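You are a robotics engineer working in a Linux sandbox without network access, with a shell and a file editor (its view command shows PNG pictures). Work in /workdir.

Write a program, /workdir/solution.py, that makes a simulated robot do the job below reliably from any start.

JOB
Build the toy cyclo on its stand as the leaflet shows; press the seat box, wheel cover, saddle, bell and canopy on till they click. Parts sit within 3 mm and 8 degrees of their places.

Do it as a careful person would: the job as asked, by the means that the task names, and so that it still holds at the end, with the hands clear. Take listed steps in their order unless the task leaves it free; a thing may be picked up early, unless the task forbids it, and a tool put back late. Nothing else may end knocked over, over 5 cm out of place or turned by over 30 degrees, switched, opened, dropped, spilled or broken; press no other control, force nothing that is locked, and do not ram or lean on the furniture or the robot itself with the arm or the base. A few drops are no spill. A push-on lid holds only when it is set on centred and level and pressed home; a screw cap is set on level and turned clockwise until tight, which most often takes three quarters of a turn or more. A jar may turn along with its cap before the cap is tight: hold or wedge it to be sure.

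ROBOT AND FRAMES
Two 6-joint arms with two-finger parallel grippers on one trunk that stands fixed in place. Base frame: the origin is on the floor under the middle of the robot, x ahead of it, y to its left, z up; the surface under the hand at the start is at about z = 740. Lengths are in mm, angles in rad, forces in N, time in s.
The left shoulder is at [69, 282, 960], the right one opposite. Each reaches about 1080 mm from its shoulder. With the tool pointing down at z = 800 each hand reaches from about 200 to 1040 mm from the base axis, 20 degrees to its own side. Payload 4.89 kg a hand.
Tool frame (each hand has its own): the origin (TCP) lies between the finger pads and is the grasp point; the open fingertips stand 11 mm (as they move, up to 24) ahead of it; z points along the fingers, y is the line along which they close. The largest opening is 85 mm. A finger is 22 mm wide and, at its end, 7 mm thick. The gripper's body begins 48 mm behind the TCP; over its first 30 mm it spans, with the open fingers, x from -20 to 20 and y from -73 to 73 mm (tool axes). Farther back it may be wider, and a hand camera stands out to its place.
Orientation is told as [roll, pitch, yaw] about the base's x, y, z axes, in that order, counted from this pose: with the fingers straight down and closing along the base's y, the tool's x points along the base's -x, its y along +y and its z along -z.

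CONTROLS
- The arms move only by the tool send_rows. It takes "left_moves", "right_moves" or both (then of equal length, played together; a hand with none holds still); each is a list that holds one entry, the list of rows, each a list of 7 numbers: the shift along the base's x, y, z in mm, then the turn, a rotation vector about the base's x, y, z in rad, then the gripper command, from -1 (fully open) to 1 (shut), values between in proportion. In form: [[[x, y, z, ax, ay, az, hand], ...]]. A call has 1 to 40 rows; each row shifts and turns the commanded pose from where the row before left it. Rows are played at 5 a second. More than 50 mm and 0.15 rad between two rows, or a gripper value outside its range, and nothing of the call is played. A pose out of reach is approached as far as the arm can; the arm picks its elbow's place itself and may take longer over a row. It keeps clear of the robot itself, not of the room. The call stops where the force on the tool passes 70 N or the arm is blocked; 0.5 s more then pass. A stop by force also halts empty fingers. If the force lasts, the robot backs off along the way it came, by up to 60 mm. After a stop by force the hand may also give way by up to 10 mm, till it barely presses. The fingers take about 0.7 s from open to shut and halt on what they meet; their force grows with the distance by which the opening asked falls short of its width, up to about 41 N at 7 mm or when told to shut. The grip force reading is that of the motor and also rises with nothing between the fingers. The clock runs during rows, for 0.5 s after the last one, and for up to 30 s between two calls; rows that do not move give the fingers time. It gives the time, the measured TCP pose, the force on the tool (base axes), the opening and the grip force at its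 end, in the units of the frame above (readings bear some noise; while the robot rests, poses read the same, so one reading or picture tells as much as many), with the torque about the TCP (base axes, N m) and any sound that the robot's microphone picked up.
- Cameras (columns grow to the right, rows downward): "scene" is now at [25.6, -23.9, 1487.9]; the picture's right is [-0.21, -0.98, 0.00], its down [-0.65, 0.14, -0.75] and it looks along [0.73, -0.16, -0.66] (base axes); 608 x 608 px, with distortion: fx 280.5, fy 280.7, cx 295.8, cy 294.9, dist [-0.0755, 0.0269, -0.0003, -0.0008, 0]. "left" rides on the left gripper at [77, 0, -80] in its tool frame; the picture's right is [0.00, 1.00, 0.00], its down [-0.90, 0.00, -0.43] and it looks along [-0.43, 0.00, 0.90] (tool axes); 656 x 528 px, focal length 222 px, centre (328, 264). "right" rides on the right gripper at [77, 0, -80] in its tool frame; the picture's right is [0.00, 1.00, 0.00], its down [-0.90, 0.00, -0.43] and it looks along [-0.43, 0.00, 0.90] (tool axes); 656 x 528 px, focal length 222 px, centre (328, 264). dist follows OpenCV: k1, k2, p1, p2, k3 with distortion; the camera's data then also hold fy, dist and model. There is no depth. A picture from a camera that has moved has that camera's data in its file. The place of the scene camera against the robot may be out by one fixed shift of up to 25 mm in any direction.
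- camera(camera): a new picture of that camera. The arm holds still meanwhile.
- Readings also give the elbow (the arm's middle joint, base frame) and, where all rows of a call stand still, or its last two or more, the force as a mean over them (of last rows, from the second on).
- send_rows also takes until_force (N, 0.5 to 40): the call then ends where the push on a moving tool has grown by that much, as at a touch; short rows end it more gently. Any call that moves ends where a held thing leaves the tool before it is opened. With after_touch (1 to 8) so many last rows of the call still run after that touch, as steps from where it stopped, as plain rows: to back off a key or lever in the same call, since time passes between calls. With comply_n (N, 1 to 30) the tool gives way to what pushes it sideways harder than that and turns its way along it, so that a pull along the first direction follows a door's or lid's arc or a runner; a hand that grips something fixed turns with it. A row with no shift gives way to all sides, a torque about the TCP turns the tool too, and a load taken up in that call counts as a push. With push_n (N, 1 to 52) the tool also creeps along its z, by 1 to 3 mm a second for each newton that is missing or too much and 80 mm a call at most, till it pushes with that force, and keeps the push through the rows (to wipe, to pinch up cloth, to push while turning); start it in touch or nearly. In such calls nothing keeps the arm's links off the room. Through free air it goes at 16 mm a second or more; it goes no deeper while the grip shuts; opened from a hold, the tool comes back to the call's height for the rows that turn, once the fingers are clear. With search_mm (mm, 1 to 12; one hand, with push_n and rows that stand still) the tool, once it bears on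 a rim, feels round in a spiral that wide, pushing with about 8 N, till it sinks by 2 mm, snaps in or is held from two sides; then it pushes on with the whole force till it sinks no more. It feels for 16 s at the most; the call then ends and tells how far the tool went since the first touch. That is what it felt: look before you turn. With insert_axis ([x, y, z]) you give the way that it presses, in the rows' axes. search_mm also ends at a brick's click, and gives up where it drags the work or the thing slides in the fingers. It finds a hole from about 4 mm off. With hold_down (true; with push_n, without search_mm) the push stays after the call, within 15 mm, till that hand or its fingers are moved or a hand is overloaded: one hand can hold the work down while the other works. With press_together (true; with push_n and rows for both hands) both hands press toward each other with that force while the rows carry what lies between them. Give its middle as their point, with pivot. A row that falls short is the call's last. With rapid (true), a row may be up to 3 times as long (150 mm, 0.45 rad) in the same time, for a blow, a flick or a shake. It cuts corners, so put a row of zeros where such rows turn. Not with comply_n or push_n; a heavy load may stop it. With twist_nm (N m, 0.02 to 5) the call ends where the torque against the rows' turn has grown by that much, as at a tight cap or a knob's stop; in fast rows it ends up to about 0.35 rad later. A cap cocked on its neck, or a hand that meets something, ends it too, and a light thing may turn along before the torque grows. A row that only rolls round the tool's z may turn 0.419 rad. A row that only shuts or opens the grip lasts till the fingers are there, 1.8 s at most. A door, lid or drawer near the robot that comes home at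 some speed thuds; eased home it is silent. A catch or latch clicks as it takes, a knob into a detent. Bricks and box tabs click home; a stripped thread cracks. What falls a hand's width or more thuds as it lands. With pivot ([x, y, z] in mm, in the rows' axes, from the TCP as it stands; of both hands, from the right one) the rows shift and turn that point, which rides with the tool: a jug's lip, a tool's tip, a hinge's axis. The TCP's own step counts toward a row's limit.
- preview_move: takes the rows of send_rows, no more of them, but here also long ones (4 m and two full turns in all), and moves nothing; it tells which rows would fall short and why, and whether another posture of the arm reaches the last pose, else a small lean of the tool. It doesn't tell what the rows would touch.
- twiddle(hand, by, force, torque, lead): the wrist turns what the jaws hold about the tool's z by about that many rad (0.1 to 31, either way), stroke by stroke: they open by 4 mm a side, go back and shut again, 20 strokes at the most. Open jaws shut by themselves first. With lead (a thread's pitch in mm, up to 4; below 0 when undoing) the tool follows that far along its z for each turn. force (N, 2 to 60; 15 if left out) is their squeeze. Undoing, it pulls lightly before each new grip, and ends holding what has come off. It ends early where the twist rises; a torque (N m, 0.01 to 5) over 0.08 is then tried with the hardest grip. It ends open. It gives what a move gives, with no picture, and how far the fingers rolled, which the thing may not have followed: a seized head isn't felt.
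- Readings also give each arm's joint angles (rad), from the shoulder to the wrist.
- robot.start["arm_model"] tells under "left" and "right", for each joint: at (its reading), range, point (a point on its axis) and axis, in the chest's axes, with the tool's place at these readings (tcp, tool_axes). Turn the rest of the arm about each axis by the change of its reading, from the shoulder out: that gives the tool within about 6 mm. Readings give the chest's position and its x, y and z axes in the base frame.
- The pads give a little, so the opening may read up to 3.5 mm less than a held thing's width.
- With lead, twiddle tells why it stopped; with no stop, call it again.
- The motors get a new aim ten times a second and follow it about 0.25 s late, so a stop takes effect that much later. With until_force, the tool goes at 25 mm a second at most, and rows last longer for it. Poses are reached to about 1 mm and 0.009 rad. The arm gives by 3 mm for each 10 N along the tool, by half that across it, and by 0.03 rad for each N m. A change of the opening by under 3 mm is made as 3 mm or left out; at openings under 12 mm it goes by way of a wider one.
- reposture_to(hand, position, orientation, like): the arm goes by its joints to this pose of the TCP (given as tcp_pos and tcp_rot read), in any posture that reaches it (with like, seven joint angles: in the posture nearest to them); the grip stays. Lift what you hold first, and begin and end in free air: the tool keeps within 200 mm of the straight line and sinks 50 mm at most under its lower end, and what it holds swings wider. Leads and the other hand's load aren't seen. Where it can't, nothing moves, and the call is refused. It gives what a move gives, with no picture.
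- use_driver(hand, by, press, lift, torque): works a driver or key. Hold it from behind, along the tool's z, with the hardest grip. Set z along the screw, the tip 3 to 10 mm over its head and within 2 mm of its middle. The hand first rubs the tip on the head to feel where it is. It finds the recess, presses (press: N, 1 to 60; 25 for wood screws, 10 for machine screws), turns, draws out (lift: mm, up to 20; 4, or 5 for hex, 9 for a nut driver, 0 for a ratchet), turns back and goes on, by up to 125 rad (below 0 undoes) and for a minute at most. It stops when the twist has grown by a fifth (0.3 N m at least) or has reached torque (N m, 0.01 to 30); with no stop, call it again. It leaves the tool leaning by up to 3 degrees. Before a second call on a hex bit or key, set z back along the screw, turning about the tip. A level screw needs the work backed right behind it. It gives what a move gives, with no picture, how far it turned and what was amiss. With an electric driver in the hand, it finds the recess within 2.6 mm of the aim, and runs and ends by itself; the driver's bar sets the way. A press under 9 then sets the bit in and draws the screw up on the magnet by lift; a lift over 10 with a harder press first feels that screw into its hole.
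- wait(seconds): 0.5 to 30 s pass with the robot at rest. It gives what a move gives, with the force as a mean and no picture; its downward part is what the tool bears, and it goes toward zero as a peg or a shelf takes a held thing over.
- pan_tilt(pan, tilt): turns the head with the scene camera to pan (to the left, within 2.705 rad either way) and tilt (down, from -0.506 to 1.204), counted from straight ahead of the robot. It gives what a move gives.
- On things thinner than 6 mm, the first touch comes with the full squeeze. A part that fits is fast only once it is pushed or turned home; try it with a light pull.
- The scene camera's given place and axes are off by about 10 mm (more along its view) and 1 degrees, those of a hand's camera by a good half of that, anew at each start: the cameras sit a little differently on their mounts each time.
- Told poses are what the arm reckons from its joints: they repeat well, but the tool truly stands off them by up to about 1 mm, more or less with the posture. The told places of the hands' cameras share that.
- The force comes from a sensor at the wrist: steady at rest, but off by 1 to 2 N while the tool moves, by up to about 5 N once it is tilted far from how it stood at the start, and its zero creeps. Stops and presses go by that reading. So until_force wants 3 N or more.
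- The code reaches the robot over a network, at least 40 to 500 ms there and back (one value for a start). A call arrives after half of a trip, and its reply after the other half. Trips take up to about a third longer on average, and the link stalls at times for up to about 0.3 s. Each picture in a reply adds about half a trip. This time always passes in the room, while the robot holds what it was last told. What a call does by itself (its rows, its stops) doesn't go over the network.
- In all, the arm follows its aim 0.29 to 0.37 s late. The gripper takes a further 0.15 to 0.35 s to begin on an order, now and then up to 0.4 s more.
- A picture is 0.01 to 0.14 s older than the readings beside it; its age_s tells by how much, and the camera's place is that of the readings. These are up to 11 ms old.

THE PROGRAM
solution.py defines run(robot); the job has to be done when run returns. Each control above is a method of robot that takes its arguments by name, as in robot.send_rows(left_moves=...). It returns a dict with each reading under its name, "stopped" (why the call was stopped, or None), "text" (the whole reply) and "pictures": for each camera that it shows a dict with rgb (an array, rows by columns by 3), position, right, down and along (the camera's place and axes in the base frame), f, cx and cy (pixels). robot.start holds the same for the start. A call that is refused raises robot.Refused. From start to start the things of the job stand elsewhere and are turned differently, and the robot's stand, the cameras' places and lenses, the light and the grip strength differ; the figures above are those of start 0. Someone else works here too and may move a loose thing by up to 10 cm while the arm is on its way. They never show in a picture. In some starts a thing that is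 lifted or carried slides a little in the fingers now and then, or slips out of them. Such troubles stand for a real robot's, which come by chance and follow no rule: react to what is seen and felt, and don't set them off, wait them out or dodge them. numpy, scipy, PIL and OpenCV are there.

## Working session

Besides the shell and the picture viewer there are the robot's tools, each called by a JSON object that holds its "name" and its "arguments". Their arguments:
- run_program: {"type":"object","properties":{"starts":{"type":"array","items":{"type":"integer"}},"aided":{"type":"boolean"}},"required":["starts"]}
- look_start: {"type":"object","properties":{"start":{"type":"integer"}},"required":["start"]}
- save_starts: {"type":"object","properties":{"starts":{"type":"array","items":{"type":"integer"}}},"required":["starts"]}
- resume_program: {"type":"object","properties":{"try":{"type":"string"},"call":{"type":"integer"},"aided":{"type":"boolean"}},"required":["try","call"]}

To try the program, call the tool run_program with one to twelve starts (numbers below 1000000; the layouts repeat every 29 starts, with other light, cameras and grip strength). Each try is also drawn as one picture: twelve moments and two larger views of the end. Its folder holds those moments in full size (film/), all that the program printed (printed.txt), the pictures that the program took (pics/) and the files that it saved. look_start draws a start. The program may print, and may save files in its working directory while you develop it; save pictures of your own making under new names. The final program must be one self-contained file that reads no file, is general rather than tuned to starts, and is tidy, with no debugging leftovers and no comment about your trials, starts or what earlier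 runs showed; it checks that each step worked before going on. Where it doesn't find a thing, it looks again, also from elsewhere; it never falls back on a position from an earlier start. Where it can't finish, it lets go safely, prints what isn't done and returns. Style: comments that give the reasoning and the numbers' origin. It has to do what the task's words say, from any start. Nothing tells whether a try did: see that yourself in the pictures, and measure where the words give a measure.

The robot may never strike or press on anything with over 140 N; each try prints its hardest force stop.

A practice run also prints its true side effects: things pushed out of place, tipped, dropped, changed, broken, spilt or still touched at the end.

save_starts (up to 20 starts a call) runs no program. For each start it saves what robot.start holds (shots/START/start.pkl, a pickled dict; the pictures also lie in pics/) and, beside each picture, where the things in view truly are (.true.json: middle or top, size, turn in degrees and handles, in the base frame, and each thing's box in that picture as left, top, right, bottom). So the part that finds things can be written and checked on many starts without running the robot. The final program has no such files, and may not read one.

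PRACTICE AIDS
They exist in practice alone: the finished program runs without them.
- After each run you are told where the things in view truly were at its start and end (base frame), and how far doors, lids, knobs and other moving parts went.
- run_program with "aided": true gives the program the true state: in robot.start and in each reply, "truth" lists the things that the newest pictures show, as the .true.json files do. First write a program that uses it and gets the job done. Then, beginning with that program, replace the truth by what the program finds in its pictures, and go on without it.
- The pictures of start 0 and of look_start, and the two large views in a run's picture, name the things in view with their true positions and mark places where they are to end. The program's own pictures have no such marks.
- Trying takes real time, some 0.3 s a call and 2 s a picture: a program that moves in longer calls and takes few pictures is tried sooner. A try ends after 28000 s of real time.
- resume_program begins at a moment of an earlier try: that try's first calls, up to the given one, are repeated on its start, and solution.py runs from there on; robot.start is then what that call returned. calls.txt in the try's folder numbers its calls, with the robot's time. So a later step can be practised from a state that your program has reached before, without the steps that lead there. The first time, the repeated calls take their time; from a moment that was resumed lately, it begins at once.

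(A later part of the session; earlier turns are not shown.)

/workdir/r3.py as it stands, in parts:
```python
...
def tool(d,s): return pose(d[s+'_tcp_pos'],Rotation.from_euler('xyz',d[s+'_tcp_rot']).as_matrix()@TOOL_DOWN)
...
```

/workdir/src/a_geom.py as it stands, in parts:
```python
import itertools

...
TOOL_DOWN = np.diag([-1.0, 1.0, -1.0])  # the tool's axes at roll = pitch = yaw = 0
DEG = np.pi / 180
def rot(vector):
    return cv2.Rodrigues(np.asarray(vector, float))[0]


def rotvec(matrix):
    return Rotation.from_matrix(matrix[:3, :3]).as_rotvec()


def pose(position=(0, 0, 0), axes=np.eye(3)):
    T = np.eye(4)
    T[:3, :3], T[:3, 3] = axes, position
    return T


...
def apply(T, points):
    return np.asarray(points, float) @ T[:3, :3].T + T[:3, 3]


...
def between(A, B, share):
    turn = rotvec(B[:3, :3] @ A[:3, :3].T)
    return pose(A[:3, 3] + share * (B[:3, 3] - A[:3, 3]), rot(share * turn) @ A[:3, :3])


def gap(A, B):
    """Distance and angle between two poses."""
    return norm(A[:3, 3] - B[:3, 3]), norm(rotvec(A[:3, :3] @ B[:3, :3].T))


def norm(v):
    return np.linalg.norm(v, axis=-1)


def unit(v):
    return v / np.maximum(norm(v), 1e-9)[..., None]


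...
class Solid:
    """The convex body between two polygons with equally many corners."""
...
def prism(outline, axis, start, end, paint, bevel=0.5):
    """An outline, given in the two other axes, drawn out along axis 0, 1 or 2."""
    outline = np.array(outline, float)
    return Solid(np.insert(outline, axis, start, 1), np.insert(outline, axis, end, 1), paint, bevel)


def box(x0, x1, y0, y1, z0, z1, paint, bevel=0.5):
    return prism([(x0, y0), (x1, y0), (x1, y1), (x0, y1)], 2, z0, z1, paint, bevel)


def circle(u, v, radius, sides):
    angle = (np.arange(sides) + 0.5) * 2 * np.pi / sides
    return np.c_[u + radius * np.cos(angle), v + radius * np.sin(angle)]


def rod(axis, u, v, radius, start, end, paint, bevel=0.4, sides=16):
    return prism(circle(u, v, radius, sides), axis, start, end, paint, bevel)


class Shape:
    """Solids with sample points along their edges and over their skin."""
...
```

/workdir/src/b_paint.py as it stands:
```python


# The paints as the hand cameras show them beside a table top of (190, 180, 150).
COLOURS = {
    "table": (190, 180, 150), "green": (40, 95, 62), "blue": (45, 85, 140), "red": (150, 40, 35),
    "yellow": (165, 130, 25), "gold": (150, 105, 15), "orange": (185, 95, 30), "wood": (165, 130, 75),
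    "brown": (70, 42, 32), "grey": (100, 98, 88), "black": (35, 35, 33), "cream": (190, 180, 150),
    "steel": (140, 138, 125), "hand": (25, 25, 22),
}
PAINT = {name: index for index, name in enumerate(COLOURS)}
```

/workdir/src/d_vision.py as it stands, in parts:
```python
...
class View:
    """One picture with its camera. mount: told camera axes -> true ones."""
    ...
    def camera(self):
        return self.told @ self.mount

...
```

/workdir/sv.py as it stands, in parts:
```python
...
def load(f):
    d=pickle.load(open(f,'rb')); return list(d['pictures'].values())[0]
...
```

View /workdir/v/a.png

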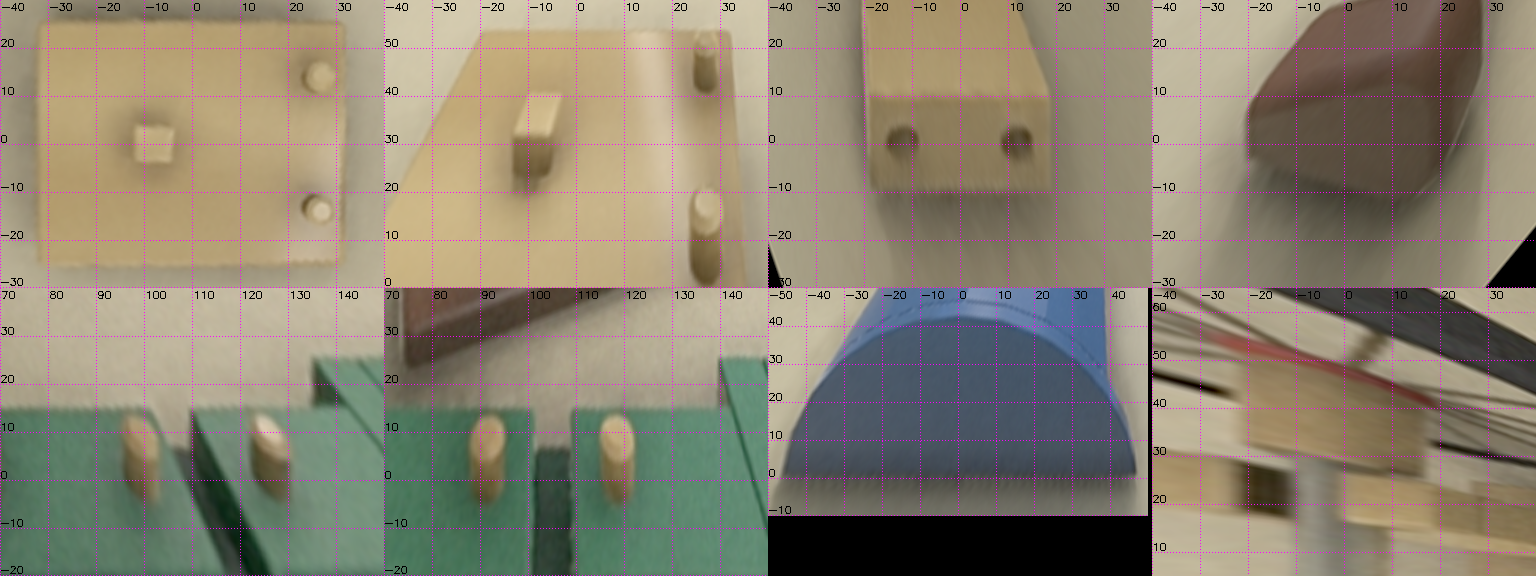

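```bash
cd /workdir; sed -i "s/^GAMMA = float.*/GAMMA = 2.2  # of the pictures; edges blur in linear light/" src/d_vision.py
cat > src/c_parts.py <<'E'


# ----------------------------------------------------------------------------
# The kit, as measured on the parts. Every part is drawn as it sits on the
# cyclo: x toward the rear, z up, its underside (or its axle) at z = 0.
# ----------------------------------------------------------------------------

TABLE_Z = 740.0
PEG_HEIGHT = 10.0


def peg(x, y, z, radius=3.0):
    shaft, tip = circle(x, y, radius, 16), circle(x, y, radius - 1.2, 16)
    return [prism(shaft, 2, z, z + 7.9, "wood", 0),
            Solid(np.insert(shaft, 2, z + 7.9, 1), np.insert(tip, 2, z + 9.4, 1), "wood", 0)]


def square_peg(x, z):
    return [box(x - 3.8, x + 3.8, -3.8, 3.8, z, z + PEG_HEIGHT, "wood", 0.8)]


def grooved_bar(x0, x1, y0, y1, groove):
    return [box(x0, groove - 3.7, y0, y1, 0, 15.9, "green"),
            box(groove - 3.7, groove + 3.7, y0, y1, 0, 7.6, "green"),
            box(groove + 3.7, x1, y0, y1, 0, 15.9, "green")]


def wheel(y):
    return [rod(1, 0, 0, 39.9, y - 4.6, y + 4.6, "black", 1.5, 48),
            rod(1, 0, 0, 33.5, y - 4.65, y + 4.65, "cream", 0, 32),
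            rod(1, 0, 0, 6.5, y - 6, y + 6, "red")]


def arch(radius, start, corners):
    """The wheel cover's outline; its centre lies 5 mm below the cover's foot."""
    angle = np.linspace(start, np.pi - start, corners)
    return np.c_[radius * np.cos(angle), radius * np.sin(angle) - 5]


def mirrored(half):
    return half + [(x, -y) for x, y in half[::-1]]


def bell_ring(radius, z):
    return np.insert(circle(0, 0, radius, 24), 2, z, 1)


def leaflet_panel(y0, y1, up0, up1, lift, paint):
    """A patch of the leaflet, which leans back by 30.4 degrees from its lower edge."""
    lean = pose(axes=rot(-30.4 * DEG * Y))
    corners = box(-3 if lift == 0 else 0, lift, y0, y1, up0, up1, paint).corners
    return Solid(apply(lean, corners[:4]), apply(lean, corners[4:]), paint, 0)


STAND = Shape(
    [box(-49.3, 294.4, -64.3, 64.3, 0, 12, "brown", 1.5), box(-6.6, 6.6, -21.8, 21.8, 12, 43.8, "wood", 0.8),
     box(165.3, 178.7, -8.7, 8.7, 12, 43.8, "wood", 0.8)] + peg(0, 0, 43.8, 4.7) + peg(172, 0, 43.8)
    + [rod(2, x, y, 3.5, 12, 12.8, "steel") for x in (-38, 283) for y in (-52, 52)], step=2.0)
RACK = Shape(
    [box(-20, 20, -115, 145, 0, 3.8, "wood")]
    + [box(x0, x1, y - half, y + half, z0, z1, "wood")
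       for y, half in ((-85, 9), (-13, 4), (13, 4), (84, 5), (126, 5))
       for x0, x1, z0, z1 in ((-12, 12, 3.8, 42.6), (-12, -3.7, 42.6, 49.6), (3.7, 12, 42.6, 49.6))], step=2.0)
LEAFLET = Shape([leaflet_panel(-210, 210, 3, 303, 0, "paper"),
                 leaflet_panel(10, 193, 19, 88, 0.2, "brown")], step=5.0)

SHAPES = {
    "frame": Shape(
        grooved_bar(-75, 38, -26.9, 26.9, 0) + grooved_bar(38, 142, -10.9, 10.9, 105)
        + [box(142, 152, -19.9, 19.9, 0, 15.9, "green")]
        + grooved_bar(152, 228, 8.1, 19.9, 195) + grooved_bar(152, 228, -19.9, -8.1, 195)
        + square_peg(-57, 15.9) + square_peg(62, 15.9)
        + [s for x, y in ((-20, 0), (24, 14), (24, -14), (93, 0), (117, 0), (175, -14), (215, 14))
           for s in peg(x, y, 15.9)]),
    "single wheel": Shape(wheel(0) + [rod(1, 0, 0, 2.9, -20, 20, "steel")]),
    "pedal crank": Shape(
        [rod(1, 0, 0, 13.9, 12, 18, "orange", 0.5, 32), rod(1, 0, 0, 13.9, -18, -12, "orange", 0.5, 32),
         rod(1, 0, 0, 2.9, -12, 12, "steel"),
         box(8.2, 19.8, 18, 33.8, -2.7, 2.7, "black", 1), box(-19.8, -8.2, -33.8, -18, -2.7, 2.7, "black", 1)]),
    "front wheel pair": Shape(
        wheel(50) + wheel(-50) + [rod(1, 0, 0, 2.9, -28.5, 28.5, "steel"),
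                                  rod(1, 0, 0, 5.9, 28.5, 44, "wood"), rod(1, 0, 0, 5.9, -44, -28.5, "wood")]),
    "wheel cover": Shape(
        [prism(arch(47.25, 0.106, 21), 1, 20.7, 23.4, "blue", 0),
         prism(arch(47.25, 0.106, 21), 1, -23.4, -20.7, "blue", 0),
         prism(arch(47.5, 0.59, 17), 1, -20.7, 20.7, "blue", 0),
         box(-30, 30, 7.5, 20.7, 0, 21.4, "blue"), box(-30, 30, -20.7, -7.5, 0, 21.4, "blue")]),
    "seat box": Shape([box(-33.8, 33.8, -26.8, 26.8, 0, 27.8, "wood")] + square_peg(-8, 27.8)
                      + peg(27, 14, 27.8) + peg(27, -14, 27.8)),
    "footrest": Shape([box(-15.9, 15.9, -26.8, 26.8, 0, 15.9, "grey"),
                       prism([(-15.8, 15.9), (-9.1, 15.9), (-19.4, 40.3), (-23.8, 37.5)], 1, -26.8, 26.8, "grey")]),
    "saddle": Shape([box(-18.9, 18.9, -9.9, 9.9, 0, 13.8, "wood"), rod(2, 0, 0, 5, 13.8, 56.3, "wood", 0),
                     prism(mirrored([(-23.8, 5.2), (8.7, 14.6), (15.4, 13.9), (19.4, 8.8)]),
                           2, 56.3, 67.5, "brown", 1.5)]),
    "seat pad": Shape([box(-24.8, 24.8, -24.8, 24.8, 0, 16.9, "red", 1.5)]),
    "handlebar": Shape([box(-9.9, 9.9, -9.9, 9.9, 0, 79.9, "yellow", 1), rod(1, 0, 72, 4, -24, 24, "steel"),
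                        rod(1, 0, 72, 5, 24, 42, "black"), rod(1, 0, 72, 5, -42, -24, "black")] + peg(0, 0, 79.9)),
    "bell": Shape([Solid(bell_ring(*a), bell_ring(*b), "gold", 0) for a, b in
                   itertools.pairwise([(9, 0), (9, 11.5), (8, 14.6), (4.5, 16.4)])], step=1.0),
    "backrest": Shape([box(-6.9, 6.9, -26.9, 26.9, 0, 79.8, "wood"), box(-11.8, -6.9, -22.7, 22.7, 22.3, 65, "red", 1.5)]
                      + peg(0, 14, 79.8) + peg(0, -14, 79.8)),
    "canopy": Shape(
        [box(-41, 41, -27, 27, 16.3, 19, "cream"), box(-41, 41, 23.9, 26.9, 0, 16.3, "red"),
         box(-41, 41, -26.9, -23.9, 0, 16.3, "red"), box(-41, -38, -23.9, 23.9, 0, 16.3, "red"),
         box(27, 41, -23.9, 23.9, 0, 16.3, "cream")]
        + [box(x - 4, x + 4, -26, 26, 19, 19.1, "red", 0) for x in (-30, -12, 6, 24)]),
}
E
cat > src/e_arm.py <<'E'


# ----------------------------------------------------------------------------
# Arms
# ----------------------------------------------------------------------------

CAMERA_IN_TOOL = np.array([77.0, 0.0, -80.0])
FULL_OPENING = 85.0


def fingertip(opening):
    """How far the tips stand ahead of the TCP: 11 to 24 mm, swung on links of 57 mm."""
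    return 11 + 0.935 * (np.sqrt(57.15 ** 2 - (opening / 2 - 4.9) ** 2) - 43.05)


@functools.cache
def hand_solids(opening, with_body=True):
    """The gripper in the tool's axes; its own camera sees only the fingers and the palm."""
    half, tip, share = opening / 2, fingertip(opening), opening / FULL_OPENING
    knuckle_y, knuckle_z = 55 + 8 * share, -67 - 21 * share
    links = np.array([(half + 0.5, tip - 38), (half + 13, tip - 37), (half + 30, tip - 44), (half + 33, tip - 50),
                      (knuckle_y + 7, knuckle_z), (knuckle_y, knuckle_z - 8), (30, -97), (6, -80)])
    links = links[ConvexHull(links).vertices]
    solids = [prism([(21, -48), (40, -80), (38, -100), (-38, -100), (-40, -80), (-21, -48)], 0, -22, 22, "hand")]
    for side in (1, -1):
        solids += [box(-11, 11, side * half, side * (half + 7), tip - 38, tip, "hand"),
                   box(-8, 8, side * (half + 7), side * (half + 12.5), tip - 40, tip - 6, "hand"),
                   prism(links * (side, 1), 0, -19.5, 19.5, "hand")]
    if with_body:  # wrist, camera and the connector opposite it
        solids += [rod(2, 0, 0, 41, -210, -92, "hand", sides=10), box(38, 101, -16, 16, -126, -78, "hand"),
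                   box(-63, -30, -18, 18, -122, -80, "hand")]
    return solids


@functools.cache
def hand_in_view(opening):
    """What the hand hides from its camera, with a millimetre to spare."""
    solids = []
    for s in hand_solids(opening, False):
        grown = s.corners + np.sign(s.corners - s.middle) * (1.0, 0.5, 1.0)
        solids.append(Solid(*np.split(grown, 2), "hand"))
    return Shape(solids, step=10)


class Arm:
    """One arm: its readings, its kinematics and plain moves."""

    def __init__(self, robot, side):
        self.robot, self.side = robot, side
        model = robot.start["arm_model"][side]
        point, axis = np.array(model["point"]), np.array(model["axis"])
        flat = np.eye(3) - np.outer(axis[1], axis[1])
        wrist = point[5] + axis[5] * ((point[6] - point[5]) @ axis[5])
        self.base = point[0] + robot.start["chest position"]
        self.sense = np.sign(axis[0][2])  # the left arm mirrors the right
        self.upper, self.fore = norm((point[3] - point[1]) @ flat), norm((point[4] - point[3]) @ flat)
        self.link, self.offset = norm((wrist - point[4]) @ flat), (wrist - point[0]) @ axis[1]
        self.tool_length = norm(model["tcp"] - wrist)
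        # Stay clear of the joints' stops, and of a stretched elbow or wrist, where the arm is unsteady.
        self.limits = np.delete(model["range"], 2, 0) + (0.06, -0.06)
        self.limits[2, 0], self.limits[4] = 0.3, (0.5, np.pi - 0.5)
        self.mount = np.eye(4)
        self.grip = -1.0
        self.read(robot.start)

    def read(self, reply):
        turn = Rotation.from_euler("xyz", reply[f"{self.side}_tcp_rot"]).as_matrix()
        self.tool = pose(reply[f"{self.side}_tcp_pos"], turn @ TOOL_DOWN)
        self.opening = reply[f"{self.side}_grip_width"]
        self.force = np.array(reply[f"{self.side}_contact_force"])
        return reply

    def solve(self, T):
        """Joint angles (elbow up) and the arm's line from shoulder to wrist; None out of reach."""
        ahead = T[:3, 2]
        wrist = T[:3, 3] - self.tool_length * ahead - self.base
        span = np.hypot(wrist[0], wrist[1])
        if span < abs(self.offset) + 60:
            return None
        pan = np.arctan2(wrist[1], wrist[0]) - np.arcsin(self.offset / span)
        outward, sideways = np.array([np.cos(pan), np.sin(pan), 0]), np.array([-np.sin(pan), np.cos(pan), 0])
        link = unit(np.cross(ahead, sideways))
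        end = wrist - self.link * link
        r, z = end @ outward, end[2]
        cosine = (r * r + z * z - self.upper ** 2 - self.fore ** 2) / (2 * self.upper * self.fore)
        if abs(cosine) >= 1:
            return None
        elbow = np.arccos(cosine)
        shoulder = np.arctan2(r, z) - np.arctan2(self.fore * np.sin(elbow), self.upper + self.fore * cosine)
        roll = np.arctan2(link @ T[:3, 1], -link @ T[:3, 0])
        q = np.array([self.sense * pan, shoulder, elbow, shoulder + elbow + np.arctan2(link[2], link @ outward),
                      np.arccos(np.clip(self.sense * ahead @ sideways, -1, 1)), self.sense * roll])
        bend = self.upper * (np.sin(shoulder) * outward + np.cos(shoulder) * Z)
        return q, self.base + np.array([bend, r * outward + z * Z, end, wrist])

    def joints(self, T, slack=0.0):
        solution = self.solve(T)
        if solution is None:
            return None
        q = solution[0]
        return q if (q > self.limits[:, 0] - slack).all() and (q < self.limits[:, 1] + slack).all() else None

    def axes(self, q):
        """The tool's axes at joint angles q."""
        return (rot(self.sense * q[0] * Z) @ rot((q[1] + q[2] - q[3]) * Y) @ rot(self.sense * (np.pi / 2 - q[4]) * X)
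                @ TOOL_DOWN @ rot(self.sense * q[5] * Z))

    def path(self, A, B, step=40.0):
        """Poses on the straight line from A to B, turning the way that the last joint's stops allow."""
        a, b = self.solve(A), self.solve(B)
        distance, angle = gap(A, B)
        if a and b and (angle > 1.2 or abs(a[0][5] - b[0][5]) > 2.2):
            middle = pose((A[:3, 3] + B[:3, 3]) / 2, self.axes((a[0] + b[0]) / 2))
            if self.solve(middle) and max(gap(A, middle)[1], gap(middle, B)[1]) < 2.9:
                return self._line(A, middle, step) + self._line(middle, B, step)
        return self._line(A, B, step)

    @staticmethod
    def _line(A, B, step):
        distance, angle = gap(A, B)
        count = int(max(distance / step, angle / 0.14)) + 1  # a row may turn by 0.15 rad
        return [between(A, B, k / count) for k in range(1, count + 1)]

    def send(self, rows, **options):
        rows = [[*map(float, row), self.grip] for row in rows]
        return self.read(self.robot.send_rows(**{f"{self.side}_moves": [rows]}, **options))

    def follow(self, poses, **options):
        """Goes through the poses; gives the last reply, which tells of any stop."""
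        rows = [np.r_[B[:3, 3] - A[:3, 3], rotvec(B[:3, :3] @ A[:3, :3].T)]
                for A, B in itertools.pairwise([self.tool] + poses)]
        for first in range(0, len(rows), 40):
            reply = self.send(rows[first:first + 40], **options)
            if reply["stopped"]:
                break
        return reply

    def move(self, T, step=40.0, **options):
        return self.follow(self.path(self.tool, T, step), **options)

    def set_opening(self, opening):
        self.grip = float(np.clip(1 - 2 * opening / FULL_OPENING, -1, 1))
        return self.send(np.zeros((2, 6)))

    def look(self):
        view = View(self.robot.camera(camera=self.side)["pictures"][self.side], self.side)
        view.mount, view.hand = self.mount, [(hand_in_view(round(self.opening)), self.tool)]
        return view
E
sed -i 's/^import itertools/import functools\nimport itertools/' src/a_geom.py
sed -i 's/"steel": (140, 138, 125), /"steel": (140, 138, 125), "paper": (190, 180, 160), /' src/b_paint.py
cat > p5.py <<'E'
import pickle
def run(robot):
    A={s:Arm(robot,s) for s in ('left','right')}
    for a in A.values():
        q=a.joints(a.tool); print(a.side,np.round(q-np.delete(robot.start[a.side+'_joint angles'],2),3),np.abs(a.axes(q)-a.tool[:3,:3]).max().round(4),a.upper,a.fore,a.link,a.offset,a.tool_length)
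    out=[]; truth={t['name']:t for t in robot.start['truth']}
    def pic(a):
        d=robot.camera(camera=a.side); out.append((a.side,d['pictures'][a.side],a.tool,a.opening))
        for t in d.get('truth',[]): truth[t['name']]=t
    A['right'].move(pose((520,-480,1060),TOOL_DOWN))
    for side,st in (('left',[(520,100),(780,100),(780,380),(520,380)]),('right',[(520,-480),(780,-480),(780,-170),(520,-170)])):
        for x,y in st:
            r=A[side].move(pose((x,y,1060),TOOL_DOWN)); pic(A[side])
            if r['stopped']: print(r['stopped'])
    pickle.dump((out,truth,{t['name']:t for t in robot.start['truth']}),open('survey.pkl','wb'))
E
cat src/[a-e]_*.py p5.py > solution.py; cat > t1.py <<'E'
exec(open('solution.py').read())
class Rb: pass
r=Rb(); r.start=pickle.load(open('shots/2/start.pkl','rb'))
import glob
for s in ('left','right'):
    a=Arm(r,s); q=a.joints(a.tool); print(q,r.start[s+'_joint angles'],np.abs(a.axes(q)-a.tool[:3,:3]).max())
    T=pose((600,0,1000),rot([0.3,-0.4,0.8])@TOOL_DOWN); q=a.joints(T); print(q,np.abs(a.axes(q)-T[:3,:3]).max())
a=Arm(r,'right'); print(a.solve(pose([775.8, 2.6, 984.1],Rotation.from_euler('xyz',[-0.007, -1.002, -0.086]).as_matrix()@TOOL_DOWN)), '[0.511, 0.747, 0.0, 1.47, 3.128, 2.07, 0.353] [309.1, -272.0, 1272.0]')
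print(a.joints(pose((780,-170,1060),TOOL_DOWN)),Arm(r,'left').joints(pose((780,100,1060),TOOL_DOWN)))
E
time python3 t1.py
```

```text
[0.11586268 0.00466254 1.92589179 1.93055433 1.57079633 0.11586268] [0.115, 0.005, 0.0, 1.925, 1.93, 1.571, 0.115] 5.692694444721135e-18
[0.62956063 0.540675   1.30058972 1.78299852 2.05401757 1.46044987] 1.1102230246251565e-16
[0.18252177 0.19037158 1.6902949  1.88066647 1.57079633 0.18252177] [0.183, 0.19, 0.0, 1.689, 1.881, 1.571, 0.183] 1.1102230246251565e-16
[ 0.3538316   0.30862744  1.76394867  2.45753618  1.26565968 -0.40277884] 1.942890293094024e-16
(array([0.51169   , 0.74805016, 1.46892349, 3.12675138, 2.07134463,
       0.35275351]), array([[ 311.96105119, -278.34765941, 1271.63026742],
       [ 584.85633287, -125.09524031, 1035.58188142],
       [ 519.23335342,   -8.2409579 , 1035.58188142],
       [ 572.73982996,   21.807187  , 1114.48552927]])) [0.511, 0.747, 0.0, 1.47, 3.128, 2.07, 0.353] [309.1, -272.0, 1272.0]
[0.15728632 0.65356417 0.9055865  1.55915067 1.57079633 0.15728632] [0.24743202 0.73641136 0.76545822 1.50186958 1.57079633 0.24743202]
real	0m2.017s
user	0m0.956s
sys	0m0.150s
```

{"name": "run_program", "arguments": {"starts": [29,32,34,36,37,40,42,45,51,52], "aided": true}}

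```text
start 29: the program ran to its end; ended at 20 s after 17 calls; force stops 0; side effects: none; picture: runs/008_start29/film.png
truly, at the start (base frame, mm): cyclo frame middle [610.0, 113.0, 753.0], turned 174.0 degrees; front wheel pair middle [815.0, 274.0, 786.0], turned -90.0 degrees; pedal crank middle [625.0, 276.0, 786.0], turned -90.0 degrees; single wheel middle [710.0, 276.0, 786.0], turned -90.0 degrees; footrest middle [802.0, -330.0, 760.0], turned 121.0 degrees; handlebar middle [753.0, -402.0, 784.0], turned -113.0 degrees; seat pad middle [805.0, -46.0, 748.0], turned -30.0 degrees; backrest middle [786.0, -210.0, 784.0], turned -107.0 degrees; seat box middle [879.0, -179.0, 759.0], turned 82.0 degrees; wheel cover middle [855.0, -503.0, 761.0], turned 166.0 degrees; saddle middle [722.0, -554.0, 753.0], turned 111.0 degrees; bell middle [630.0, -461.0, 748.0], turned 117.0 degrees; canopy middle [830.0, 72.0, 749.0], turned 20.0 degrees
truly, at the end (base frame, mm): cyclo frame middle [610.0, 113.0, 753.0], turned 174.0 degrees; front wheel pair middle [815.0, 274.0, 786.0], turned -90.0 degrees; pedal crank middle [625.0, 276.0, 786.0], turned -90.0 degrees; single wheel middle [710.0, 276.0, 786.0], turned -90.0 degrees; footrest middle [802.0, -330.0, 760.0], turned 121.0 degrees; handlebar middle [753.0, -402.0, 784.0], turned -113.0 degrees; seat pad middle [805.0, -46.0, 748.0], turned -30.0 degrees; backrest middle [786.0, -210.0, 784.0], turned -107.0 degrees; seat box middle [879.0, -179.0, 759.0], turned 82.0 degrees; wheel cover middle [855.0, -503.0, 761.0], turned 166.0 degrees; saddle middle [722.0, -554.0, 753.0], turned 111.0 degrees; bell middle [630.0, -461.0, 748.0], turned 117.0 degrees; canopy middle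 [830.0, 72.0, 749.0], turned 20.0 degrees
left [-0.001  0.     0.001 -0.    -0.    -0.001] 0.0 424.9862981181653 391.95400139106954 99.9912600119032 -133.96631000000002 242.09000228992304
right [-0.     0.001  0.001  0.001 -0.     0.002] 0.0 425.00666409172607 392.05644685699417 99.98917264184142 134.01465 242.10009938304762

start 32: the program ran to its end; ended at 23 s after 17 calls; force stops 0; side effects: none; picture: runs/008_start32/film.png
truly, at the start (base frame, mm): cyclo frame middle [488.0, 177.0, 753.0], turned -84.0 degrees; front wheel pair middle [765.0, 374.0, 786.0], turned -90.0 degrees; pedal crank middle [575.0, 376.0, 786.0], turned -90.0 degrees; single wheel middle [660.0, 376.0, 786.0], turned -90.0 degrees; footrest middle [892.0, -225.0, 760.0], turned -55.0 degrees; handlebar middle [667.0, -397.0, 784.0], turned -72.0 degrees; seat pad middle [913.0, -357.0, 748.0], turned 124.0 degrees; backrest middle [708.0, -313.0, 784.0], turned 136.0 degrees; seat box middle [738.0, -226.0, 759.0], turned 99.0 degrees; wheel cover middle [780.0, 40.0, 761.0], turned 30.0 degrees; saddle middle [570.0, -272.0, 753.0], turned -19.0 degrees; bell middle [828.0, -289.0, 748.0], turned 46.0 degrees; canopy middle [463.0, -45.0, 749.0], turned -35.0 degrees
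truly, at the end (base frame, mm): cyclo frame middle [488.0, 177.0, 753.0], turned -84.0 degrees; front wheel pair middle [765.0, 374.0, 786.0], turned -90.0 degrees; pedal crank middle [575.0, 376.0, 786.0], turned -90.0 degrees; single wheel middle [660.0, 376.0, 786.0], turned -90.0 degrees; footrest middle [892.0, -225.0, 760.0], turned -55.0 degrees; handlebar middle [667.0, -397.0, 784.0], turned -72.0 degrees; seat pad middle [913.0, -357.0, 748.0], turned 124.0 degrees; backrest middle [708.0, -313.0, 784.0], turned 136.0 degrees; seat box middle [738.0, -226.0, 759.0], turned 99.0 degrees; wheel cover middle [780.0, 40.0, 761.0], turned 30.0 degrees; saddle middle [570.0, -272.0, 753.0], turned -19.0 degrees; bell middle [828.0, -289.0, 748.0], turned 46.0 degrees; canopy middle [463.0, -45.0, 749.0], turned -35.0 degrees
left [-0.     0.001 -0.    -0.001 -0.    -0.001] 0.0 424.9779325622215 391.98022781616925 100.0355262648729 -133.97988 242.13016554492694
right [-0.     0.    -0.001 -0.001 -0.    -0.   ] 0.0 425.0462578136651 392.0055328276883 99.91115351376386 134.04823999999996 242.0100225374085

start 34: the program ran to its end; ended at 29 s after 17 calls; force stops 0; side effects: none; picture: runs/008_start34/film.png
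truly, at the start (base frame, mm): cyclo frame middle [461.0, 168.0, 753.0], turned 28.0 degrees; front wheel pair middle [715.0, 374.0, 786.0], turned -90.0 degrees; pedal crank middle [525.0, 376.0, 786.0], turned -90.0 degrees; single wheel middle [610.0, 376.0, 786.0], turned -90.0 degrees; footrest middle [716.0, 259.0, 760.0], turned -76.0 degrees; handlebar middle [544.0, -392.0, 784.0], turned -98.0 degrees; seat pad middle [872.0, -225.0, 748.0], turned 60.0 degrees; backrest middle [659.0, -207.0, 784.0], turned -113.0 degrees; seat box middle [348.0, -371.0, 759.0], turned 76.0 degrees; wheel cover middle [744.0, -83.0, 761.0], turned -164.0 degrees; saddle middle [790.0, -417.0, 753.0], turned -3.0 degrees; bell middle [433.0, -357.0, 748.0], turned -116.0 degrees; canopy middle [695.0, 25.0, 749.0], turned -101.0 degrees
truly, at the end (base frame, mm): cyclo frame middle [461.0, 168.0, 753.0], turned 28.0 degrees; front wheel pair middle [715.0, 374.0, 786.0], turned -90.0 degrees; pedal crank middle [525.0, 376.0, 786.0], turned -90.0 degrees; single wheel middle [610.0, 376.0, 786.0], turned -90.0 degrees; footrest middle [716.0, 259.0, 760.0], turned -76.0 degrees; handlebar middle [544.0, -392.0, 784.0], turned -98.0 degrees; seat pad middle [872.0, -225.0, 748.0], turned 60.0 degrees; backrest middle [659.0, -207.0, 784.0], turned -113.0 degrees; seat box middle [348.0, -371.0, 759.0], turned 76.0 degrees; wheel cover middle [744.0, -83.0, 761.0], turned -164.0 degrees; saddle middle [790.0, -417.0, 753.0], turned -3.0 degrees; bell middle [433.0, -357.0, 748.0], turned -116.0 degrees; canopy middle [695.0, 25.0, 749.0], turned -101.0 degrees
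left [-0.001 -0.    -0.    -0.    -0.    -0.001] 0.0 425.02400374472 392.05374631062745 99.94888407901486 -134.03499999999997 241.96005454126043
right [ 0.001 -0.     0.001  0.001 -0.     0.001] 0.0 425.03334506386943 392.0526621043436 100.02303853298999 133.94469 242.05002128492768

start 36: the program ran to its end; ended at 27 s after 17 calls; force stops 0; side effects: none; picture: runs/008_start36/film.png
truly, at the start (base frame, mm): cyclo frame middle [941.0, 79.0, 753.0], turned -87.0 degrees; front wheel pair middle [865.0, 424.0, 786.0], turned -90.0 degrees; pedal crank middle [675.0, 426.0, 786.0], turned -90.0 degrees; single wheel middle [760.0, 426.0, 786.0], turned -90.0 degrees; footrest middle [549.0, -18.0, 760.0], turned -152.0 degrees; handlebar middle [911.0, -212.0, 784.0], turned -94.0 degrees; seat pad middle [847.0, 49.0, 748.0], turned -41.0 degrees; backrest middle [746.0, -245.0, 784.0], turned -121.0 degrees; seat box middle [840.0, -83.0, 759.0], turned 68.0 degrees; wheel cover middle [673.0, -350.0, 761.0], turned -98.0 degrees; saddle middle [621.0, -143.0, 753.0], turned 144.0 degrees; bell middle [928.0, -302.0, 748.0], turned -126.0 degrees; canopy middle [590.0, 204.0, 749.0], turned -114.0 degrees
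truly, at the end (base frame, mm): cyclo frame middle [941.0, 79.0, 753.0], turned -87.0 degrees; front wheel pair middle [865.0, 424.0, 786.0], turned -90.0 degrees; pedal crank middle [675.0, 426.0, 786.0], turned -90.0 degrees; single wheel middle [760.0, 426.0, 786.0], turned -90.0 degrees; footrest middle [549.0, -18.0, 760.0], turned -152.0 degrees; handlebar middle [911.0, -212.0, 784.0], turned -94.0 degrees; seat pad middle [847.0, 49.0, 748.0], turned -41.0 degrees; backrest middle [746.0, -245.0, 784.0], turned -121.0 degrees; seat box middle [840.0, -83.0, 759.0], turned 68.0 degrees; wheel cover middle [673.0, -350.0, 761.0], turned -98.0 degrees; saddle middle [621.0, -143.0, 753.0], turned 144.0 degrees; bell middle [928.0, -302.0, 748.0], turned -126.0 degrees; canopy middle [590.0, 204.0, 749.0], turned -114.0 degrees
left [-0.001  0.    -0.001 -0.002 -0.    -0.001] 0.0 425.0015859218326 391.94863140745366 100.02323448142262 -134.02363 242.0800671621259
right [ 0.001 -0.001  0.002  0.003 -0.    -0.001] 0.0 425.04395241971395 391.9326564594377 100.04660555686003 134.00797999999998 242.05081221852603

start 37: the program ran to its end; ended at 21 s after 17 calls; force stops 0; side effects: none; picture: runs/008_start37/film.png
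truly, at the start (base frame, mm): cyclo frame middle [852.0, 159.0, 753.0], turned 7.0 degrees; front wheel pair middle [915.0, 274.0, 786.0], turned -90.0 degrees; pedal crank middle [725.0, 276.0, 786.0], turned -90.0 degrees; single wheel middle [810.0, 276.0, 786.0], turned -90.0 degrees; footrest middle [739.0, -458.0, 760.0], turned 9.0 degrees; handlebar middle [832.0, -450.0, 784.0], turned -127.0 degrees; seat pad middle [961.0, -123.0, 748.0], turned -32.0 degrees; backrest middle [721.0, -306.0, 784.0], turned 0.0 degrees; seat box middle [636.0, -249.0, 759.0], turned -6.0 degrees; wheel cover middle [789.0, -594.0, 761.0], turned -75.0 degrees; saddle middle [958.0, -326.0, 753.0], turned -83.0 degrees; bell middle [886.0, -242.0, 748.0], turned -151.0 degrees; canopy middle [950.0, -1.0, 749.0], turned 97.0 degrees
truly, at the end (base frame, mm): cyclo frame middle [852.0, 159.0, 753.0], turned 7.0 degrees; front wheel pair middle [915.0, 274.0, 786.0], turned -90.0 degrees; pedal crank middle [725.0, 276.0, 786.0], turned -90.0 degrees; single wheel middle [810.0, 276.0, 786.0], turned -90.0 degrees; footrest middle [739.0, -458.0, 760.0], turned 9.0 degrees; handlebar middle [832.0, -450.0, 784.0], turned -127.0 degrees; seat pad middle [961.0, -123.0, 748.0], turned -32.0 degrees; backrest middle [721.0, -306.0, 784.0], turned 0.0 degrees; seat box middle [636.0, -249.0, 759.0], turned -6.0 degrees; wheel cover middle [789.0, -594.0, 761.0], turned -75.0 degrees; saddle middle [958.0, -326.0, 753.0], turned -83.0 degrees; bell middle [886.0, -242.0, 748.0], turned -151.0 degrees; canopy middle [950.0, -1.0, 749.0], turned 97.0 degrees
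left [ 0.     0.    -0.001 -0.001 -0.     0.   ] 0.0 425.0026697027896 392.0547023087043 99.98109404898818 -134.01375 242.02001328199876
right [-0.001  0.    -0.001 -0.001 -0.    -0.001] 0.0 425.0411173533719 391.9367526166016 99.98137443597898 134.0086 242.1200296921324

start 40: the program ran to its end; ended at 20 s after 17 calls; force stops 0; side effects: none; picture: runs/008_start40/film.png
truly, at the start (base frame, mm): cyclo frame middle [668.0, 25.0, 753.0], turned -123.0 degrees; front wheel pair middle [915.0, 224.0, 786.0], turned -90.0 degrees; pedal crank middle [725.0, 226.0, 786.0], turned -90.0 degrees; single wheel middle [810.0, 226.0, 786.0], turned -90.0 degrees; footrest middle [944.0, -23.0, 760.0], turned -26.0 degrees; handlebar middle [931.0, -517.0, 784.0], turned -95.0 degrees; seat pad middle [675.0, -307.0, 748.0], turned 87.0 degrees; backrest middle [978.0, -328.0, 784.0], turned 17.0 degrees; seat box middle [894.0, -399.0, 759.0], turned -49.0 degrees; wheel cover middle [901.0, -133.0, 761.0], turned -169.0 degrees; saddle middle [873.0, -674.0, 753.0], turned 84.0 degrees; bell middle [716.0, -577.0, 748.0], turned -137.0 degrees; canopy middle [966.0, 89.0, 749.0], turned -4.0 degrees
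truly, at the end (base frame, mm): cyclo frame middle [668.0, 25.0, 753.0], turned -123.0 degrees; front wheel pair middle [915.0, 224.0, 786.0], turned -90.0 degrees; pedal crank middle [725.0, 226.0, 786.0], turned -90.0 degrees; single wheel middle [810.0, 226.0, 786.0], turned -90.0 degrees; footrest middle [944.0, -23.0, 760.0], turned -26.0 degrees; handlebar middle [931.0, -517.0, 784.0], turned -95.0 degrees; seat pad middle [675.0, -307.0, 748.0], turned 87.0 degrees; backrest middle [978.0, -328.0, 784.0], turned 17.0 degrees; seat box middle [894.0, -399.0, 759.0], turned -49.0 degrees; wheel cover middle [901.0, -133.0, 761.0], turned -169.0 degrees; saddle middle [873.0, -674.0, 753.0], turned 84.0 degrees; bell middle [716.0, -577.0, 748.0], turned -137.0 degrees; canopy middle [966.0, 89.0, 749.0], turned -4.0 degrees
left [-0.001  0.    -0.001 -0.001 -0.    -0.001] 0.0 424.9742888745927 392.031591436964 99.95372488305543 -134.01294000000001 242.01004700251556
right [-0.     0.     0.001  0.    -0.    -0.   ] 0.0 424.94964663106634 391.92527135243046 100.08076005681959 134.02349999999998 242.060016106092

start 42: the program ran to its end; ended at 23 s after 17 calls; force stops 0; side effects: none; picture: runs/008_start42/film.png
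truly, at the start (base frame, mm): cyclo frame middle [742.0, 149.0, 753.0], turned 9.0 degrees; front wheel pair middle [865.0, 274.0, 786.0], turned -90.0 degrees; pedal crank middle [675.0, 276.0, 786.0], turned -90.0 degrees; single wheel middle [760.0, 276.0, 786.0], turned -90.0 degrees; footrest middle [788.0, -330.0, 760.0], turned 165.0 degrees; handlebar middle [830.0, -394.0, 784.0], turned -93.0 degrees; seat pad middle [866.0, -62.0, 748.0], turned 49.0 degrees; backrest middle [827.0, -263.0, 784.0], turned -115.0 degrees; seat box middle [999.0, -384.0, 759.0], turned 32.0 degrees; wheel cover middle [610.0, -254.0, 761.0], turned 111.0 degrees; saddle middle [687.0, -473.0, 753.0], turned -23.0 degrees; bell middle [789.0, -469.0, 748.0], turned 12.0 degrees; canopy middle [560.0, -54.0, 749.0], turned 87.0 degrees
truly, at the end (base frame, mm): cyclo frame middle [742.0, 149.0, 753.0], turned 9.0 degrees; front wheel pair middle [865.0, 274.0, 786.0], turned -90.0 degrees; pedal crank middle [675.0, 276.0, 786.0], turned -90.0 degrees; single wheel middle [760.0, 276.0, 786.0], turned -90.0 degrees; footrest middle [788.0, -330.0, 760.0], turned 165.0 degrees; handlebar middle [830.0, -394.0, 784.0], turned -93.0 degrees; seat pad middle [866.0, -62.0, 748.0], turned 49.0 degrees; backrest middle [827.0, -263.0, 784.0], turned -115.0 degrees; seat box middle [999.0, -384.0, 759.0], turned 32.0 degrees; wheel cover middle [610.0, -254.0, 761.0], turned 111.0 degrees; saddle middle [687.0, -473.0, 753.0], turned -23.0 degrees; bell middle [789.0, -469.0, 748.0], turned 12.0 degrees; canopy middle [560.0, -54.0, 749.0], turned 87.0 degrees
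left [ 0.     0.001 -0.    -0.001 -0.     0.001] 0.0 425.03128900996853 391.9853288582913 100.04001527510597 -133.98150999999996 242.03272016219623
right [-0.001  0.     0.     0.    -0.     0.001] 0.0 425.0360025193896 391.9898085054264 99.95830461317557 134.03425 242.03001932571283

start 45: the program ran to its end; ended at 18 s after 17 calls; force stops 0; side effects: none; picture: runs/008_start45/film.png
truly, at the start (base frame, mm): cyclo frame middle [347.0, 132.0, 753.0], turned 105.0 degrees; front wheel pair middle [715.0, 324.0, 786.0], turned -90.0 degrees; pedal crank middle [525.0, 326.0, 786.0], turned -90.0 degrees; single wheel middle [610.0, 326.0, 786.0], turned -90.0 degrees; footrest middle [791.0, 91.0, 760.0], turned -171.0 degrees; handlebar middle [717.0, -410.0, 784.0], turned -101.0 degrees; seat pad middle [511.0, -431.0, 748.0], turned -93.0 degrees; backrest middle [431.0, -304.0, 784.0], turned 66.0 degrees; seat box middle [524.0, -331.0, 759.0], turned 174.0 degrees; wheel cover middle [723.0, -306.0, 761.0], turned -29.0 degrees; saddle middle [630.0, -529.0, 753.0], turned 46.0 degrees; bell middle [366.0, -183.0, 748.0], turned -71.0 degrees; canopy middle [740.0, -191.0, 749.0], turned 121.0 degrees
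truly, at the end (base frame, mm): cyclo frame middle [347.0, 132.0, 753.0], turned 105.0 degrees; front wheel pair middle [715.0, 324.0, 786.0], turned -90.0 degrees; pedal crank middle [525.0, 326.0, 786.0], turned -90.0 degrees; single wheel middle [610.0, 326.0, 786.0], turned -90.0 degrees; footrest middle [791.0, 91.0, 760.0], turned -171.0 degrees; handlebar middle [717.0, -410.0, 784.0], turned -101.0 degrees; seat pad middle [511.0, -431.0, 748.0], turned -93.0 degrees; backrest middle [431.0, -304.0, 784.0], turned 66.0 degrees; seat box middle [524.0, -331.0, 759.0], turned 174.0 degrees; wheel cover middle [723.0, -306.0, 761.0], turned -29.0 degrees; saddle middle [630.0, -529.0, 753.0], turned 46.0 degrees; bell middle [366.0, -183.0, 748.0], turned -71.0 degrees; canopy middle [740.0, -191.0, 749.0], turned 121.0 degrees
left [ 0.     0.    -0.002 -0.001 -0.     0.   ] 0.0 425.03990119682203 392.0468466793701 99.9653510923511 -134.04154 242.07007837862525
right [-0.001 -0.    -0.001 -0.001 -0.    -0.001] 0.0 425.0441153574532 392.0369880508726 100.01000050005005 134.0 242.09010660458642

start 51: the program ran to its end; ended at 21 s after 17 calls; force stops 0; side effects: none; picture: runs/008_start51/film.png
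truly, at the start (base frame, mm): cyclo frame middle [925.0, 169.0, 753.0], turned 4.0 degrees; front wheel pair middle [965.0, 274.0, 786.0], turned -90.0 degrees; pedal crank middle [775.0, 276.0, 786.0], turned -90.0 degrees; single wheel middle [860.0, 276.0, 786.0], turned -90.0 degrees; footrest middle [648.0, -122.0, 760.0], turned 83.0 degrees; handlebar middle [810.0, -507.0, 784.0], turned -109.0 degrees; seat pad middle [743.0, -345.0, 748.0], turned -25.0 degrees; backrest middle [611.0, -198.0, 784.0], turned -1.0 degrees; seat box middle [939.0, -355.0, 759.0], turned 65.0 degrees; wheel cover middle [928.0, -212.0, 761.0], turned -95.0 degrees; saddle middle [931.0, -494.0, 753.0], turned 147.0 degrees; bell middle [985.0, -269.0, 748.0], turned 175.0 degrees; canopy middle [934.0, 5.0, 749.0], turned 177.0 degrees
truly, at the end (base frame, mm): cyclo frame middle [925.0, 169.0, 753.0], turned 4.0 degrees; front wheel pair middle [965.0, 274.0, 786.0], turned -90.0 degrees; pedal crank middle [775.0, 276.0, 786.0], turned -90.0 degrees; single wheel middle [860.0, 276.0, 786.0], turned -90.0 degrees; footrest middle [648.0, -122.0, 760.0], turned 83.0 degrees; handlebar middle [810.0, -507.0, 784.0], turned -109.0 degrees; seat pad middle [743.0, -345.0, 748.0], turned -25.0 degrees; backrest middle [611.0, -198.0, 784.0], turned -1.0 degrees; seat box middle [939.0, -355.0, 759.0], turned 65.0 degrees; wheel cover middle [928.0, -212.0, 761.0], turned -95.0 degrees; saddle middle [931.0, -494.0, 753.0], turned 147.0 degrees; bell middle [985.0, -269.0, 748.0], turned 175.0 degrees; canopy middle [934.0, 5.0, 749.0], turned 177.0 degrees
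left [ 0.001 -0.001 -0.    -0.001 -0.     0.001] 0.0 425.03225771649545 391.9875756724339 100.01034058206189 -134.02353 242.04004610589092
right [ 0.001  0.    -0.    -0.    -0.     0.001] 0.0 425.04900933408544 392.01544299154074 99.95392920891592 133.96095999999997 241.99000242423094

start 52: the program ran to its end; ended at 22 s after 17 calls; force stops 0; side effects: none; picture: runs/008_start52/film.png
truly, at the start (base frame, mm): cyclo frame middle [551.0, 203.0, 753.0], turned 18.0 degrees; front wheel pair middle [765.0, 374.0, 786.0], turned -90.0 degrees; pedal crank middle [575.0, 376.0, 786.0], turned -90.0 degrees; single wheel middle [660.0, 376.0, 786.0], turned -90.0 degrees; footrest middle [766.0, -102.0, 760.0], turned 104.0 degrees; handlebar middle [610.0, -263.0, 784.0], turned -108.0 degrees; seat pad middle [620.0, -421.0, 748.0], turned 0.0 degrees; backrest middle [799.0, -331.0, 784.0], turned -141.0 degrees; seat box middle [467.0, -376.0, 759.0], turned 109.0 degrees; wheel cover middle [497.0, -142.0, 761.0], turned 76.0 degrees; saddle middle [426.0, -267.0, 753.0], turned -78.0 degrees; bell middle [699.0, -327.0, 748.0], turned 54.0 degrees; canopy middle [752.0, 185.0, 749.0], turned 92.0 degrees
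truly, at the end (base frame, mm): cyclo frame middle [551.0, 203.0, 753.0], turned 18.0 degrees; front wheel pair middle [765.0, 374.0, 786.0], turned -90.0 degrees; pedal crank middle [575.0, 376.0, 786.0], turned -90.0 degrees; single wheel middle [660.0, 376.0, 786.0], turned -90.0 degrees; footrest middle [766.0, -102.0, 760.0], turned 104.0 degrees; handlebar middle [610.0, -263.0, 784.0], turned -108.0 degrees; seat pad middle [620.0, -421.0, 748.0], turned 0.0 degrees; backrest middle [799.0, -331.0, 784.0], turned -141.0 degrees; seat box middle [467.0, -376.0, 759.0], turned 109.0 degrees; wheel cover middle [497.0, -142.0, 761.0], turned 76.0 degrees; saddle middle [426.0, -267.0, 753.0], turned -78.0 degrees; bell middle [699.0, -327.0, 748.0], turned 54.0 degrees; canopy middle [752.0, 185.0, 749.0], turned 92.0 degrees
left [ 0.001  0.    -0.001 -0.001 -0.     0.001] 0.0 425.0523776775336 391.99892855451657 100.00665683084549 -134.01069999999996 242.11001155839548
right [ 0.     0.001 -0.001  0.    -0.    -0.002] 0.0 424.9687456927012 392.02098014303255 99.91054774158187 134.02884000000003 242.01002569313226
```

```bash
cd /workdir
python3 - <<'E'
import pickle,cv2,numpy as np
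ims=[]
for s,ks in ((40,(1,2,5)),(51,(1,5,6))):
    o,t,_=pickle.load(open(f'/workdir/runs/008_start{s}/survey.pkl','rb'))
    ims.append(np.hstack([o[k][1]['rgb'][:440,70:590,::-1] for k in ks]))
cv2.imwrite('/workdir/v/a.png',np.vstack(ims))
E
```

```text
(no output)
```

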